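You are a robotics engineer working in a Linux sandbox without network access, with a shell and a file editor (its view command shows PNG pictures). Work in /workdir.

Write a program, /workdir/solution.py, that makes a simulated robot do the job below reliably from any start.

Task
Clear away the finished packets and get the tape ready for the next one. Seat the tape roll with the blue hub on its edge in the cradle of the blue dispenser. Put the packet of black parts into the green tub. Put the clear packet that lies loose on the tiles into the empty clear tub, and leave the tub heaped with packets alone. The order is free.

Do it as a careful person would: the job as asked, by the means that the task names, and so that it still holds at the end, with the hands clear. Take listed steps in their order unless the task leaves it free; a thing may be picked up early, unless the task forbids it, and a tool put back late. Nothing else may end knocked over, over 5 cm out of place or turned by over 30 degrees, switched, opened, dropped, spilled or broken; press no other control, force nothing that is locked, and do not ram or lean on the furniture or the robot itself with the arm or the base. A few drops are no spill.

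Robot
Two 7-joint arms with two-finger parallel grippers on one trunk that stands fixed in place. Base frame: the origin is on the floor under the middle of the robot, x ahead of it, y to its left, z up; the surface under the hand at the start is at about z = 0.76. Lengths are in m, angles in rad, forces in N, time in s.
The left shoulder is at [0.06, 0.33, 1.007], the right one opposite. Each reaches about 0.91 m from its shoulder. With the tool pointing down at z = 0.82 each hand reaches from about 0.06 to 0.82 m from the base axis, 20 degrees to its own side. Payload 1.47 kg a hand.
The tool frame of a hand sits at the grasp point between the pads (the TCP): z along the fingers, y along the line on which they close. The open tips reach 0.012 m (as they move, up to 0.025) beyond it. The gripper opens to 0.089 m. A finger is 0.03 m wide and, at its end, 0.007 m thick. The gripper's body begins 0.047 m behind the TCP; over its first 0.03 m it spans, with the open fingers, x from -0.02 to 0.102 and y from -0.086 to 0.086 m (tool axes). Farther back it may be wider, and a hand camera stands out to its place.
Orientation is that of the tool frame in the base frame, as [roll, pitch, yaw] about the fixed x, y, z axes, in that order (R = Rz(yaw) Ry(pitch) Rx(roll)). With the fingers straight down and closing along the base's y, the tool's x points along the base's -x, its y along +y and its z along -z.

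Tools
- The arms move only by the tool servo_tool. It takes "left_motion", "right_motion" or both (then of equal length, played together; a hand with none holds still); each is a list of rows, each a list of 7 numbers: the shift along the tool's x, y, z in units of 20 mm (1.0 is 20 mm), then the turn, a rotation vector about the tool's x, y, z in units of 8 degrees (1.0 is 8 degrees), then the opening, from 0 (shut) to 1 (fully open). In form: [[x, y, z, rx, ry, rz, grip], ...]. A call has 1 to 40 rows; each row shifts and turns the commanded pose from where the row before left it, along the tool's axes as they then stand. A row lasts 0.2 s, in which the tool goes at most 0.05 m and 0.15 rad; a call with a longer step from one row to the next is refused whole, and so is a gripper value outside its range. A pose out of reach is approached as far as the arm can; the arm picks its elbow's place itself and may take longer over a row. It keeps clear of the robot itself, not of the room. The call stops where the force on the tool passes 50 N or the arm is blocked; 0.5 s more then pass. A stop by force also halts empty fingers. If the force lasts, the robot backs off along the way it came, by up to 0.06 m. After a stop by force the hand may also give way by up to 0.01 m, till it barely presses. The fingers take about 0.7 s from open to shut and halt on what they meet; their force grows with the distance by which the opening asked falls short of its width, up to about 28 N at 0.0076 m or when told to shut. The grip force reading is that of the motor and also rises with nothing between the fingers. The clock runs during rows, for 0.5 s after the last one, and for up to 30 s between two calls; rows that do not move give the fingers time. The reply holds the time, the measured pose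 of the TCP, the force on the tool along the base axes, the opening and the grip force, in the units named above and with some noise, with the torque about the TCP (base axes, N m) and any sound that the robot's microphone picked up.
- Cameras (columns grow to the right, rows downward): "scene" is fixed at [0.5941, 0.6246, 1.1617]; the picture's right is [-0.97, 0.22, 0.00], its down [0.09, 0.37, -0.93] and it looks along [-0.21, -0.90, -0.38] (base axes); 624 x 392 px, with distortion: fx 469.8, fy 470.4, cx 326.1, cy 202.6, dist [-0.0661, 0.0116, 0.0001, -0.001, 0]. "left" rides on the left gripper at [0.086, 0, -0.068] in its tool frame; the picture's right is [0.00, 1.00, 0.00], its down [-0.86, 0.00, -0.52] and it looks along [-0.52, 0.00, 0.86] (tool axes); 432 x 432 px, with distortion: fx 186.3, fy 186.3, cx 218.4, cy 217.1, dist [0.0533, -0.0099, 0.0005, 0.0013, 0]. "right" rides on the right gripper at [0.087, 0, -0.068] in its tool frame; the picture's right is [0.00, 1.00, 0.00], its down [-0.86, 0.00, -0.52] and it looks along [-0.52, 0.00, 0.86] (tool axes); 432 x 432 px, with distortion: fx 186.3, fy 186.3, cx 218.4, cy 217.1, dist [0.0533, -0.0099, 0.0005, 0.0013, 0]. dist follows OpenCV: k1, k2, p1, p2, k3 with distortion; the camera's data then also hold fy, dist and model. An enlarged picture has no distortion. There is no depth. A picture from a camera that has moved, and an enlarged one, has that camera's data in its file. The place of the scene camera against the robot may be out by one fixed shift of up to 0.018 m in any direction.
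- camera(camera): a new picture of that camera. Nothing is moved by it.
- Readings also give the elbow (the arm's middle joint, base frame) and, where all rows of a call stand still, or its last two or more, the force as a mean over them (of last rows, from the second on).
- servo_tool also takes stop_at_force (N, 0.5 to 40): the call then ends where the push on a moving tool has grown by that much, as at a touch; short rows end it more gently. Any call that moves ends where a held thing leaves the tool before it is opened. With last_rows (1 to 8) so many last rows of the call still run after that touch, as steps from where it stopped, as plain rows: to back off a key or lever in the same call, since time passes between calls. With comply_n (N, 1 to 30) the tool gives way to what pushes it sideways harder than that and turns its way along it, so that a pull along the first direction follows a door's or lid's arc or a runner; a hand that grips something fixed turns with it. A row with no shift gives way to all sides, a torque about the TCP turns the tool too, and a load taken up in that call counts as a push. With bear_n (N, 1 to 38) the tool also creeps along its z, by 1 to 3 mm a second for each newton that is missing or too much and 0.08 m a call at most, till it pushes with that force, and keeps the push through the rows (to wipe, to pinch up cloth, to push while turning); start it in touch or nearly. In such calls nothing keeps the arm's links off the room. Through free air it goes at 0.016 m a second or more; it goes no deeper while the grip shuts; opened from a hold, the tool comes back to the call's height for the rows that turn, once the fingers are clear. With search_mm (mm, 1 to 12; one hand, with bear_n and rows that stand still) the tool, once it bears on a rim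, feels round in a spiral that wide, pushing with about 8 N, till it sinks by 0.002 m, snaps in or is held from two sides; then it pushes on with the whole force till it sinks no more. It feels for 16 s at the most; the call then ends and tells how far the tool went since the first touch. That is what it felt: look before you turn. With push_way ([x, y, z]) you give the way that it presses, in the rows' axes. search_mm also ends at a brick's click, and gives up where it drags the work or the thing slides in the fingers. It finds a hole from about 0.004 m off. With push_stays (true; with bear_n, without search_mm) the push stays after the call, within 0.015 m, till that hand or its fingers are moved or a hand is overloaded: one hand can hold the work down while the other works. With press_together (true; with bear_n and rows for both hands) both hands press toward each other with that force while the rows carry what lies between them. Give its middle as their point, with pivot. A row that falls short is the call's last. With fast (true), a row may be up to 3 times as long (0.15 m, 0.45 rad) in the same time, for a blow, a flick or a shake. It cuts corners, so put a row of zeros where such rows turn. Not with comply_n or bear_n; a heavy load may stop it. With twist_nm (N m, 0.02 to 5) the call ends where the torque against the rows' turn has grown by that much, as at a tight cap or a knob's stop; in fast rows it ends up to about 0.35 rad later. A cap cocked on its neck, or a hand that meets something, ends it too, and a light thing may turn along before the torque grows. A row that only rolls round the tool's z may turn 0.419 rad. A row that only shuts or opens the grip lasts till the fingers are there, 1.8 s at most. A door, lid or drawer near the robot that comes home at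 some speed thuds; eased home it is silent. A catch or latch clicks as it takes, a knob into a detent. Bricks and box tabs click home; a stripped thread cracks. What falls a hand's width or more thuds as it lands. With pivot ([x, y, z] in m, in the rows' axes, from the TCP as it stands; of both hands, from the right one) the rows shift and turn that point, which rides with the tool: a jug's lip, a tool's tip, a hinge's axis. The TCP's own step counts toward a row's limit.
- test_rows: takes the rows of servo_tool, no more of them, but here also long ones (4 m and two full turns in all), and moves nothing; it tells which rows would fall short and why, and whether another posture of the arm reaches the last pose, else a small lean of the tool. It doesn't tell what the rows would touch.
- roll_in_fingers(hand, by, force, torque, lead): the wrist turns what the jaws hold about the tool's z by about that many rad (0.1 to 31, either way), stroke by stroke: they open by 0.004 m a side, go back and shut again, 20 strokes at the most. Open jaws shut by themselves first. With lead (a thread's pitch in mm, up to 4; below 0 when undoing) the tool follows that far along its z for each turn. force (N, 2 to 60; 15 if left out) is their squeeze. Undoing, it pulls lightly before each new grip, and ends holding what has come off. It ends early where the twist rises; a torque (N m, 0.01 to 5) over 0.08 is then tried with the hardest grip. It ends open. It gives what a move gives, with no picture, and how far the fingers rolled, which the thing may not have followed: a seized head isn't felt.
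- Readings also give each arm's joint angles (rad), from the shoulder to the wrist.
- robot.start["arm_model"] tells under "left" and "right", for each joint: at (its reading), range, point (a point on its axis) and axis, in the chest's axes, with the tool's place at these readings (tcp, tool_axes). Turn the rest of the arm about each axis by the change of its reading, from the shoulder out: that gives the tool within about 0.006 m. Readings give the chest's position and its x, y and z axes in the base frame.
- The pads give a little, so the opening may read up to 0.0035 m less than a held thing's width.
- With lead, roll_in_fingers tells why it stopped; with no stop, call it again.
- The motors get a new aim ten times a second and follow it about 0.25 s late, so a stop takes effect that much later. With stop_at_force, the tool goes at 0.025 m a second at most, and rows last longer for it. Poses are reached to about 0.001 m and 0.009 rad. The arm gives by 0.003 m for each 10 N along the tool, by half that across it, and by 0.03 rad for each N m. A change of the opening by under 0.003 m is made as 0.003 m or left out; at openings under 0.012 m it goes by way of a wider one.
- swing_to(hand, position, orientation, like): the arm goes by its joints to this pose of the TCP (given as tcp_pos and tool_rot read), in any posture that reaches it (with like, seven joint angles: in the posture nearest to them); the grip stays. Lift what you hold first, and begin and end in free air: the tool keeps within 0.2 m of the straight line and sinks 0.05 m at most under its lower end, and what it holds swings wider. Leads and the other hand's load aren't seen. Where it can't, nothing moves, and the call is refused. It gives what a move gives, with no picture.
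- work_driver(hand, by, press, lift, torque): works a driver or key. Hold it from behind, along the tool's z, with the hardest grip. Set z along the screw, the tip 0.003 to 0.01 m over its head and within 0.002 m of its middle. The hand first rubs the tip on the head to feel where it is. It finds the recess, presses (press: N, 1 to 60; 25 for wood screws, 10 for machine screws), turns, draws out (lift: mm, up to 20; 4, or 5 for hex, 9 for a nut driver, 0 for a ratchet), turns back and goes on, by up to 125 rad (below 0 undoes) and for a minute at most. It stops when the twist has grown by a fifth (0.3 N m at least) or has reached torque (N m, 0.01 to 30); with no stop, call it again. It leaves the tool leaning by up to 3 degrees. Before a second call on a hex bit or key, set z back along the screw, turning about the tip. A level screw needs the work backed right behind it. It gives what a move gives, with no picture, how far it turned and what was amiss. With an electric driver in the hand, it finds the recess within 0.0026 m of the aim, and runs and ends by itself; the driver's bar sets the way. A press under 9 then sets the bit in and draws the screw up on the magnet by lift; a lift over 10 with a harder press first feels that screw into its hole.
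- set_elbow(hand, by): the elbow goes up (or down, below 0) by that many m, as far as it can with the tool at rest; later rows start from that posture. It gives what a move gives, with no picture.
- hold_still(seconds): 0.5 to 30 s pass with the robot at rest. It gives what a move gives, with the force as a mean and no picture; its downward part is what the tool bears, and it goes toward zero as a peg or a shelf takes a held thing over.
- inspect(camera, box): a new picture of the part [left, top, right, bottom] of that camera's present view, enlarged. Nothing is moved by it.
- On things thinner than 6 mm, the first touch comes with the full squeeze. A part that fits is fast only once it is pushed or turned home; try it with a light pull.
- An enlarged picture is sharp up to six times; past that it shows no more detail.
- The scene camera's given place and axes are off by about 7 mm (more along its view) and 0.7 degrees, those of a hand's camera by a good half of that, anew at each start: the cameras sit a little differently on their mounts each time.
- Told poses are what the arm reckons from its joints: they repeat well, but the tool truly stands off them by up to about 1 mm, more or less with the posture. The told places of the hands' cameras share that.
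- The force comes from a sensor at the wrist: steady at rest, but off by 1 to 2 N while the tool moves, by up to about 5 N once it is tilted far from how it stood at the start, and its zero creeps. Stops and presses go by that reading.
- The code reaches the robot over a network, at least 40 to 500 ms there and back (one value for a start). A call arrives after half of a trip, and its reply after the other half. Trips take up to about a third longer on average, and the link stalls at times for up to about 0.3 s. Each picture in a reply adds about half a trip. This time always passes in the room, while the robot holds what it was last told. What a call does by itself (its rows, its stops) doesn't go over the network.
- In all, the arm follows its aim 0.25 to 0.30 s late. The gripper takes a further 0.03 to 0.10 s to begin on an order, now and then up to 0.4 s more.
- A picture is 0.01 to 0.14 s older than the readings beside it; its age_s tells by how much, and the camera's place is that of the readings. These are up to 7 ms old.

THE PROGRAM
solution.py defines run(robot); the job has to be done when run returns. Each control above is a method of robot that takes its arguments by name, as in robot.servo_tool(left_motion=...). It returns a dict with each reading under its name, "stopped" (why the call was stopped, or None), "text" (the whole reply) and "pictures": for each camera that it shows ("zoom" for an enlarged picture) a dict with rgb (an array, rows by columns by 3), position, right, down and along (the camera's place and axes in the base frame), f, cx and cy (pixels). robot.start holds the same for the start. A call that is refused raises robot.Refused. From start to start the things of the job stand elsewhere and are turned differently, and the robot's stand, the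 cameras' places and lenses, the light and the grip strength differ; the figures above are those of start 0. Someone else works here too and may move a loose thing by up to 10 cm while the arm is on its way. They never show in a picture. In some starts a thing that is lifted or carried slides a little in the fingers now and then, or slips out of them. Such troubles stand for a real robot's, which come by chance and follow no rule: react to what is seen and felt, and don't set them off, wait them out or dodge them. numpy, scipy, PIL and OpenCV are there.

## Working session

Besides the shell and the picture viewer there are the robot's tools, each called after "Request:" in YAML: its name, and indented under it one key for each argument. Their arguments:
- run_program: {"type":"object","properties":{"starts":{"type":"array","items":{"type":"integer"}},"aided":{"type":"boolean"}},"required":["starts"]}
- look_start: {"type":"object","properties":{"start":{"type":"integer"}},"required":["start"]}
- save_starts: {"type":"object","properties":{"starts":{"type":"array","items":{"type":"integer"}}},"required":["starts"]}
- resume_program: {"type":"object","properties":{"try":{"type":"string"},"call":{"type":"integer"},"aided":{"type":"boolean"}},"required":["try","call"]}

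Start 0 reads:
time_s: 0.0
left_tcp_pos: [0.3686, 0.1327, 1.0857]
left_tool_rot: [-3.141, 0.0, -3.141]
left_contact_force: [0.0, 0.0, 0.0]
left_moment: [0.0, 0.0, 0.0]
left_width: 0.0887
left_finger_force: 0.2
left_joint angles: [1.066, -0.415, -0.393, 2.072, -0.155, 1.459, -2.419]
left_elbow: [0.0419, 0.4049, 1.2951]
right_tcp_pos: [0.3742, -0.2722, 1.1177]
right_tool_rot: [3.141, 0.0, -3.141]
right_contact_force: [0.0, 0.0, 0.0]
right_moment: [0.0, 0.0, 0.0]
right_width: 0.0887
right_finger_force: 0.0
right_joint angles: [1.321, -0.789, -0.682, 2.056, -0.471, 1.728, -2.421]
right_elbow: [0.048, -0.5118, 1.2421]
chest position: [0.0, -0.0, 1.0068]
chest axes: [[1.0, -0.0002, 0.0], [0.0002, 1.0, 0.0], [0.0, 0.0, 1.0]]
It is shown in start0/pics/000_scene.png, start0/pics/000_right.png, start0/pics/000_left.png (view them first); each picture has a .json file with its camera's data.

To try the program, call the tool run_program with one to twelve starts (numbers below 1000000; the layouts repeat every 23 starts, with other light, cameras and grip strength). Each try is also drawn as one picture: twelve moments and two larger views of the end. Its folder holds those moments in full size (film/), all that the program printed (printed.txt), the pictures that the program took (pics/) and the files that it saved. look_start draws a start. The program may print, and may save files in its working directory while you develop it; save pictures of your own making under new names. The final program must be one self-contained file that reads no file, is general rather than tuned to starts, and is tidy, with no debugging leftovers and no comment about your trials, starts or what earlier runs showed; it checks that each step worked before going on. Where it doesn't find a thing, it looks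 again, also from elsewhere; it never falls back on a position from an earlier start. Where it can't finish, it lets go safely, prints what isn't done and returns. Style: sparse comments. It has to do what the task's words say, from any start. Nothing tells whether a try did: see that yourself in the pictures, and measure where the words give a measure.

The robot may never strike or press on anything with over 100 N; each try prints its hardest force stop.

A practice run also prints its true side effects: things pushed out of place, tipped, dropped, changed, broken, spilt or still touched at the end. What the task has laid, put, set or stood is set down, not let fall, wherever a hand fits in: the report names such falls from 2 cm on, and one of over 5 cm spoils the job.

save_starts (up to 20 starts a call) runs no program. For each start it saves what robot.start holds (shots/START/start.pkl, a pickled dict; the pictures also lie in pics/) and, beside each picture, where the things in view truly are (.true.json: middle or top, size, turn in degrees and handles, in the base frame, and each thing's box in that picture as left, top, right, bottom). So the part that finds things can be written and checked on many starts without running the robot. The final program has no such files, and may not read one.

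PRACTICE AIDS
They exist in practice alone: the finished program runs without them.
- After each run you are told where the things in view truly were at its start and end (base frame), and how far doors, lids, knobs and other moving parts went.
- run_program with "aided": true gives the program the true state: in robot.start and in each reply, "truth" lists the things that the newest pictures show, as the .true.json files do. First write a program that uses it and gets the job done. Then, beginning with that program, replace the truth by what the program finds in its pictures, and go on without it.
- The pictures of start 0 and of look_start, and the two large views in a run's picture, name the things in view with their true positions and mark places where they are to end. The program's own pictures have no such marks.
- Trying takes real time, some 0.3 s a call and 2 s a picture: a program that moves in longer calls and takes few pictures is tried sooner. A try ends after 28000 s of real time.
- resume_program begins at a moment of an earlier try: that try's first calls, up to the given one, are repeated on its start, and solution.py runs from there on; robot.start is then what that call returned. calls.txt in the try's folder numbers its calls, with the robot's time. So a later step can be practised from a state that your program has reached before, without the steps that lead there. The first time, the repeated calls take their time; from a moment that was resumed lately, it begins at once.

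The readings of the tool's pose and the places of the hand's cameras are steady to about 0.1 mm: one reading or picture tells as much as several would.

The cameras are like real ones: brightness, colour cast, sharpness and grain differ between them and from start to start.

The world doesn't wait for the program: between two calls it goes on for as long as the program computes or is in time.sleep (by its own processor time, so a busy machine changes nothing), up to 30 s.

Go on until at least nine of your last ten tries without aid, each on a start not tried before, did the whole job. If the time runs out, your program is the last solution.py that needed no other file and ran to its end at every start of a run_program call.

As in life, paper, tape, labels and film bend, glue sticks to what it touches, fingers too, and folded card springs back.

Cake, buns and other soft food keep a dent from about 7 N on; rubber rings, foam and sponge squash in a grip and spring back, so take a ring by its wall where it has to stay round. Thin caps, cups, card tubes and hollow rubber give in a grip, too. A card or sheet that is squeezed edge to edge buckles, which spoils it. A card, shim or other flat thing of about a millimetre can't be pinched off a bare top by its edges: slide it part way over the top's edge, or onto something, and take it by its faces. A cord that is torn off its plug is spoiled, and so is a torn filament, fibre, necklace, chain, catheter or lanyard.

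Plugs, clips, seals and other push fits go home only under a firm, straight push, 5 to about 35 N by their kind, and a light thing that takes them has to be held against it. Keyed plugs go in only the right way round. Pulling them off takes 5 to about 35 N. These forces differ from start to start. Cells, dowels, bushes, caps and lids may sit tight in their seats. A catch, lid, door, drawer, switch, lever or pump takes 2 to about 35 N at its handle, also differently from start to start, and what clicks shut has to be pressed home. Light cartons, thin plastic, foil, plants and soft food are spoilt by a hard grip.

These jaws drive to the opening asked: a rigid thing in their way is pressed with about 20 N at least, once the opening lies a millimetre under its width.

```bash
cd /workdir; ls -laR . | head -50; cat start0/pics/*.json; nproc; free -g; python3 -c "import cv2, scipy, numpy; print(cv2.__version__, scipy.__version__, numpy.__version__)"; python3 --version; pip list 2>/dev/null
```

```text
.:
total 16
drwxr-xr-x  4 agent agent 4096 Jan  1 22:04 .
drwxr-xr-x 22 root  root  4096 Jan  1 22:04 ..
drwxr-xr-x  2 agent agent 4096 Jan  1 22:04 pics
drwxr-xr-x  3 agent agent 4096 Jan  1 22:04 start0

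./pics:
total 8
drwxr-xr-x 2 agent agent 4096 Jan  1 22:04 .
drwxr-xr-x 4 agent agent 4096 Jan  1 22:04 ..

./start0:
total 12
drwxr-xr-x 3 agent agent 4096 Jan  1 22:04 .
drwxr-xr-x 4 agent agent 4096 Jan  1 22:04 ..
drwxr-xr-x 2 agent agent 4096 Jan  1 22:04 pics

./start0/pics:
total 860
drwxr-xr-x 2 agent agent   4096 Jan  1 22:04 .
drwxr-xr-x 3 agent agent   4096 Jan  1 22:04 ..
-rw-r--r-- 1 agent agent    270 Jan  1  1970 000_left.json
-rw-r--r-- 1 agent agent 277626 Jan  1  1970 000_left.png
-rw-r--r-- 1 agent agent    272 Jan  1  1970 000_right.json
-rw-r--r-- 1 agent agent 261466 Jan  1  1970 000_right.png
-rw-r--r-- 1 agent agent    274 Jan  1  1970 000_scene.json
-rw-r--r-- 1 agent agent 318483 Jan  1  1970 000_scene.png
{"position": [0.2812, 0.1331, 1.1539], "right": [-0.001, 1.0, -0.0011], "down": [0.856, 0.0013, 0.517], "along": [0.517, -0.0004, -0.856], "f": 186.3, "cx": 218.4, "cy": 217.1, "fy": 186.3, "dist": [0.0533, -0.0099, 0.0005, 0.0013, 0], "model": "radial", "age_s": 0.117}{"position": [0.2873, -0.2721, 1.1869], "right": [-0.001, 1.0, -0.0004], "down": [0.856, 0.0011, 0.5171], "along": [0.5171, 0.0001, -0.856], "f": 186.3, "cx": 218.4, "cy": 217.1, "fy": 186.3, "dist": [0.0533, -0.0099, 0.0005, 0.0013, 0], "model": "radial", "age_s": 0.116}{"position": [0.5941, 0.6246, 1.1617], "right": [-0.9745, 0.2245, 0.0], "down": [0.0852, 0.37, -0.9251], "along": [-0.2077, -0.9015, -0.3797], "f": 469.8, "cx": 326.1, "cy": 202.6, "fy": 470.4, "dist": [-0.0661, 0.0116, 0.0001, -0.001, 0], "model": "radial", "age_s": 0.103}2
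               total        used        free      shared  buff/cache   available
Mem:               3           0           3           0           0           3
Swap:              0           0           0
4.12.0 1.16.1 2.3.5
Python 3.13.15
```

View /workdir/start0/pics/000_scene.png

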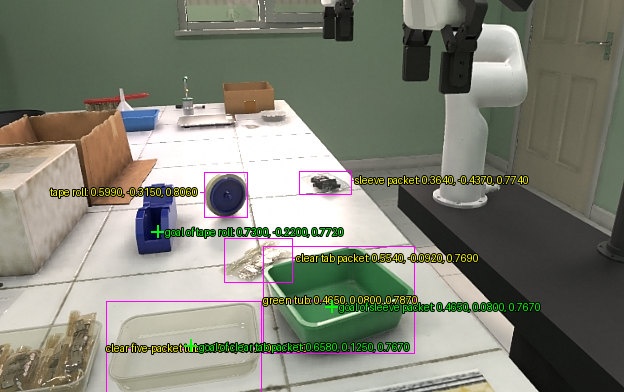

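View /workdir/start0/pics/000_right.png

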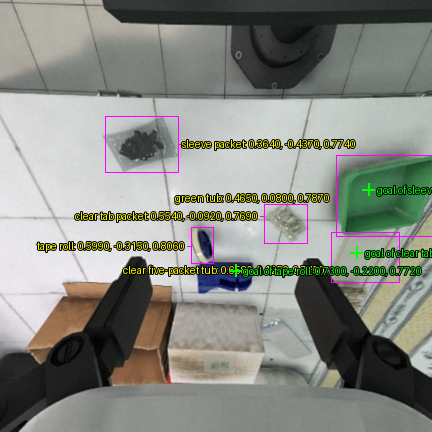

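View /workdir/start0/pics/000_left.png

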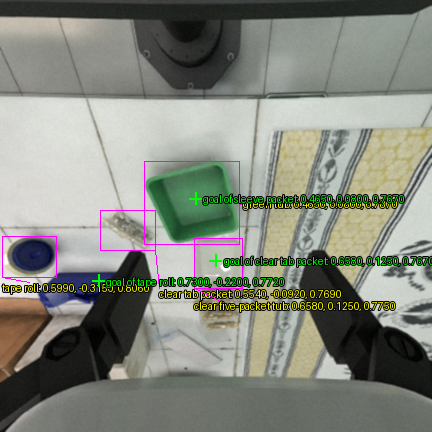

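Request:
save_starts:
  starts: [0,1,2,3,4,5,6,7,8,9,10,11,12,13,14,15,16,17,18,19]

```text
shots/0: start.pkl, pics/000_scene.true.json, pics/000_right.true.json, pics/000_left.true.json
shots/1: start.pkl, pics/000_scene.true.json, pics/000_right.true.json, pics/000_left.true.json
shots/2: start.pkl, pics/000_scene.true.json, pics/000_right.true.json, pics/000_left.true.json
shots/3: start.pkl, pics/000_scene.true.json, pics/000_right.true.json, pics/000_left.true.json
shots/4: start.pkl, pics/000_scene.true.json, pics/000_right.true.json, pics/000_left.true.json
shots/5: start.pkl, pics/000_scene.true.json, pics/000_right.true.json, pics/000_left.true.json
shots/6: start.pkl, pics/000_scene.true.json, pics/000_right.true.json, pics/000_left.true.json
shots/7: start.pkl, pics/000_scene.true.json, pics/000_right.true.json, pics/000_left.true.json
shots/8: start.pkl, pics/000_scene.true.json, pics/000_right.true.json, pics/000_left.true.json
shots/9: start.pkl, pics/000_scene.true.json, pics/000_right.true.json, pics/000_left.true.json
shots/10: start.pkl, pics/000_scene.true.json, pics/000_right.true.json, pics/000_left.true.json
shots/11: start.pkl, pics/000_scene.true.json, pics/000_right.true.json, pics/000_left.true.json
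shots/12: start.pkl, pics/000_scene.true.json, pics/000_right.true.json, pics/000_left.true.json
shots/13: start.pkl, pics/000_scene.true.json, pics/000_right.true.json, pics/000_left.true.json
shots/14: start.pkl, pics/000_scene.true.json, pics/000_right.true.json, pics/000_left.true.json
shots/15: start.pkl, pics/000_scene.true.json, pics/000_right.true.json, pics/000_left.true.json
shots/16: start.pkl, pics/000_scene.true.json, pics/000_right.true.json, pics/000_left.true.json
shots/17: start.pkl, pics/000_scene.true.json, pics/000_right.true.json, pics/000_left.true.json
shots/18: start.pkl, pics/000_scene.true.json, pics/000_right.true.json, pics/000_left.true.json
shots/19: start.pkl, pics/000_scene.true.json, pics/000_right.true.json, pics/000_left.true.json
```

Request:
save_starts:
  starts: [20,21,22]

```text
shots/20: start.pkl, pics/000_scene.true.json, pics/000_right.true.json, pics/000_left.true.json
shots/21: start.pkl, pics/000_scene.true.json, pics/000_right.true.json, pics/000_left.true.json
shots/22: start.pkl, pics/000_scene.true.json, pics/000_right.true.json, pics/000_left.true.json
```

```bash
cd /workdir; ls -R shots/0; cat shots/0/pics/000_scene.true.json; echo; cat shots/0/pics/000_left.true.json; echo; python3 -c "
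import pickle
d=pickle.load(open('shots/0/start.pkl','rb'))
for k,v in d.items():
    if k=='pictures':
        for c,p in v.items(): print(c,{a:(b if a!='rgb' else b.shape) for a,b in p.items()})
    else: print(k,':',v)
"
```

```text
shots/0:
pics
start.pkl

shots/0/pics:
000_left.json
000_left.png
000_left.true.json
000_right.json
000_right.png
000_right.true.json
000_scene.json
000_scene.png
000_scene.true.json
{"time_s": 0.0, "things": [{"name": "tape roll", "centre": [0.599, -0.315, 0.806], "size": [0.092, 0.042, 0.092], "yaw": 24.0, "tilt": 1, "foot_top_z": [0.759, 0.853], "box": [204, 172, 247, 217]}, {"name": "tape dispenser cradle", "top": [0.73, -0.22, 0.772], "size": [0.096, 0.045], "yaw": -90.0}, {"name": "sleeve packet", "centre": [0.364, -0.437, 0.774], "size": [0.078, 0.132, 0.029], "yaw": -164.0, "tilt": 0, "foot_top_z": [0.76, 0.789], "box": [299, 171, 351, 194]}, {"name": "green tub", "centre": [0.465, 0.08, 0.787], "size": [0.15, 0.15, 0.055], "yaw": -76.0, "tilt": 0, "foot_top_z": [0.76, 0.815], "box": [263, 246, 414, 353]}, {"name": "clear tab packet", "centre": [0.554, -0.092, 0.769], "size": [0.128, 0.062, 0.018], "yaw": -134.0, "tilt": 0, "foot_top_z": [0.76, 0.778], "box": [224, 238, 292, 282]}, {"name": "clear five-packet tub", "centre": [0.658, 0.125, 0.775], "size": [0.116, 0.162, 0.03], "yaw": -90.0, "tilt": 0, "foot_top_z": [0.76, 0.79], "box": [106, 301, 261, 395]}]}
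{"time_s": 0.0, "things": [{"name": "tape roll", "centre": [0.599, -0.315, 0.806], "size": [0.092, 0.042, 0.092], "yaw": 24.0, "tilt": 1, "foot_top_z": [0.759, 0.853], "box": [2, 236, 56, 277]}, {"name": "tape dispenser cradle", "top": [0.73, -0.22, 0.772], "size": [0.096, 0.045], "yaw": -90.0}, {"name": "sleeve packet", "centre": [0.364, -0.437, 0.774], "size": [0.078, 0.132, 0.029], "yaw": -164.0, "tilt": 0, "foot_top_z": [0.76, 0.789]}, {"name": "green tub", "centre": [0.465, 0.08, 0.787], "size": [0.15, 0.15, 0.055], "yaw": -76.0, "tilt": 0, "foot_top_z": [0.76, 0.815], "box": [144, 161, 239, 244]}, {"name": "clear tab packet", "centre": [0.554, -0.092, 0.769], "size": [0.128, 0.062, 0.018], "yaw": -134.0, "tilt": 0, "foot_top_z": [0.76, 0.778], "box": [100, 210, 155, 250]}, {"name": "clear five-packet tub", "centre": [0.658, 0.125, 0.775], "size": [0.116, 0.162, 0.03], "yaw": -90.0, "tilt": 0, "foot_top_z": [0.76, 0.79], "box": [194, 238, 242, 288]}]}
stopped : None
text : time_s: 0.0
left_tcp_pos: [0.3686, 0.1327, 1.0857]
left_tool_rot: [-3.141, 0.0, -3.141]
left_contact_force: [0.0, 0.0, 0.0]
left_moment: [0.0, 0.0, 0.0]
left_width: 0.0887
left_finger_force: 0.2
left_joint angles: [1.066, -0.415, -0.393, 2.072, -0.155, 1.459, -2.419]
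left_elbow: [0.0419, 0.4049, 1.2951]
right_tcp_pos: [0.3742, -0.2722, 1.1177]
right_tool_rot: [3.141, 0.0, -3.141]
right_contact_force: [0.0, 0.0, 0.0]
right_moment: [0.0, 0.0, 0.0]
right_width: 0.0887
right_finger_force: 0.0
right_joint angles: [1.321, -0.789, -0.682, 2.056, -0.471, 1.728, -2.421]
right_elbow: [0.048, -0.5118, 1.2421]
chest position: [0.0, -0.0, 1.0068]
chest axes: [[1.0, -0.0002, 0.0], [0.0002, 1.0, 0.0], [0.0, 0.0, 1.0]]
time_s : 0.0
left_tcp_pos : [0.3686, 0.1327, 1.0857]
left_tool_rot : [-3.141, 0.0, -3.141]
left_contact_force : [0.0, 0.0, 0.0]
left_moment : [0.0, 0.0, 0.0]
left_width : 0.0887
left_finger_force : 0.2
left_joint angles : [1.066, -0.415, -0.393, 2.072, -0.155, 1.459, -2.419]
left_elbow : [0.0419, 0.4049, 1.2951]
right_tcp_pos : [0.3742, -0.2722, 1.1177]
right_tool_rot : [3.141, 0.0, -3.141]
right_contact_force : [0.0, 0.0, 0.0]
right_moment : [0.0, 0.0, 0.0]
right_width : 0.0887
right_finger_force : 0.0
right_joint angles : [1.321, -0.789, -0.682, 2.056, -0.471, 1.728, -2.421]
right_elbow : [0.048, -0.5118, 1.2421]
chest position : [0.0, -0.0, 1.0068]
chest axes : [[1.0, -0.0002, 0.0], [0.0002, 1.0, 0.0], [0.0, 0.0, 1.0]]
scene {'position': array([0.5941, 0.6246, 1.1617]), 'right': array([-0.9745,  0.2245,  0.    ]), 'down': array([ 0.0852,  0.37  , -0.9251]), 'along': array([-0.2077, -0.9015, -0.3797]), 'f': 469.8, 'cx': 326.1, 'cy': 202.6, 'fy': 470.4, 'dist': array([-0.0661,  0.0116,  0.0001, -0.001 ,  0.    ]), 'model': 'radial', 'age_s': 0.103, 'rgb': (392, 624, 3)}
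right {'position': array([ 0.2873, -0.2721,  1.1869]), 'right': array([-1.e-03,  1.e+00, -4.e-04]), 'down': array([0.856 , 0.0011, 0.5171]), 'along': array([ 5.171e-01,  1.000e-04, -8.560e-01]), 'f': 186.3, 'cx': 218.4, 'cy': 217.1, 'fy': 186.3, 'dist': array([ 0.0533, -0.0099,  0.0005,  0.0013,  0.    ]), 'model': 'radial', 'age_s': 0.116, 'rgb': (432, 432, 3)}
left {'position': array([0.2812, 0.1331, 1.1539]), 'right': array([-0.001 ,  1.    , -0.0011]), 'down': array([0.856 , 0.0013, 0.517 ]), 'along': array([ 5.17e-01, -4.00e-04, -8.56e-01]), 'f': 186.3, 'cx': 218.4, 'cy': 217.1, 'fy': 186.3, 'dist': array([ 0.0533, -0.0099,  0.0005,  0.0013,  0.    ]), 'model': 'radial', 'age_s': 0.117, 'rgb': (432, 432, 3)}
arm_model : {'left': {'at': [1.06657, -0.41609, -0.39252, 2.07136, -0.15603, 1.45927, -2.4192], 'range': [[-3.05433, 3.05433], [-2.02458, 2.05949], [-3.05433, 3.05433], [-0.05236, 3.15905], [-3.05433, 3.05433], [-1.65806, 3.10669], [-3.05433, 3.05433]], 'point': [[0.06, 0.33, 0.0], [0.06, 0.33, 0.0], [0.0028, 0.4337, 0.268], [0.0418, 0.4045, 0.2876], [0.3116, 0.1829, 0.3256], [0.3116, 0.1829, 0.3256], [0.3686, 0.1327, 0.2286]], 'axis': [[0.0, 0.0, -1.0], [0.8756, 0.4831, 0.0], [0.1952, -0.3538, -0.9147], [0.64, 0.7527, -0.1546], [-0.7457, 0.6569, 0.1113], [0.661, 0.7504, -0.0001], [0.0, 0.0001, 1.0]], 'slides': [False, False, False, False, False, False, False], 'tcp': [0.3686, 0.1327, 0.0788], 'tool_axes': [[-1.0, -0.0002, 0.0], [-0.0002, 1.0, -0.0001], [0.0, -0.0001, -1.0]]}, 'right': {'at': [1.32104, -0.78906, -0.68312, 2.05687, -0.47072, 1.72857, -2.4213], 'range': [[-3.05433, 3.05433], [-2.02458, 2.05949], [-3.05433, 3.05433], [-0.05236, 3.15905], [-3.05433, 3.05433], [-1.65806, 3.10669], [-3.05433, 3.05433]], 'point': [[0.06, -0.33, 0.0], [0.06, -0.33, 0.0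], [0.0086, -0.5315, 0.2064], [0.0478, -0.5119, 0.2353], [0.317, -0.3224, 0.3575], [0.317, -0.3224, 0.3575], [0.3742, -0.2722, 0.2605]], 'axis': [[0.0, 0.0, 1.0], [-0.969, 0.2472, 0.0], [-0.1754, -0.6877, 0.7045], [-0.6416, 0.6227, 0.448], [0.7422, 0.6514, 0.1576], [-0.6596, 0.7516, 0.0001], [0.0003, 0.0004, -1.0]], 'slides': [False, False, False, False, False, False, False], 'tcp': [0.3742, -0.2722, 0.1107], 'tool_axes': [[-1.0, -0.0001, -0.0003], [-0.0001, 1.0, 0.0004], [0.0003, 0.0004, -1.0]]}}
```

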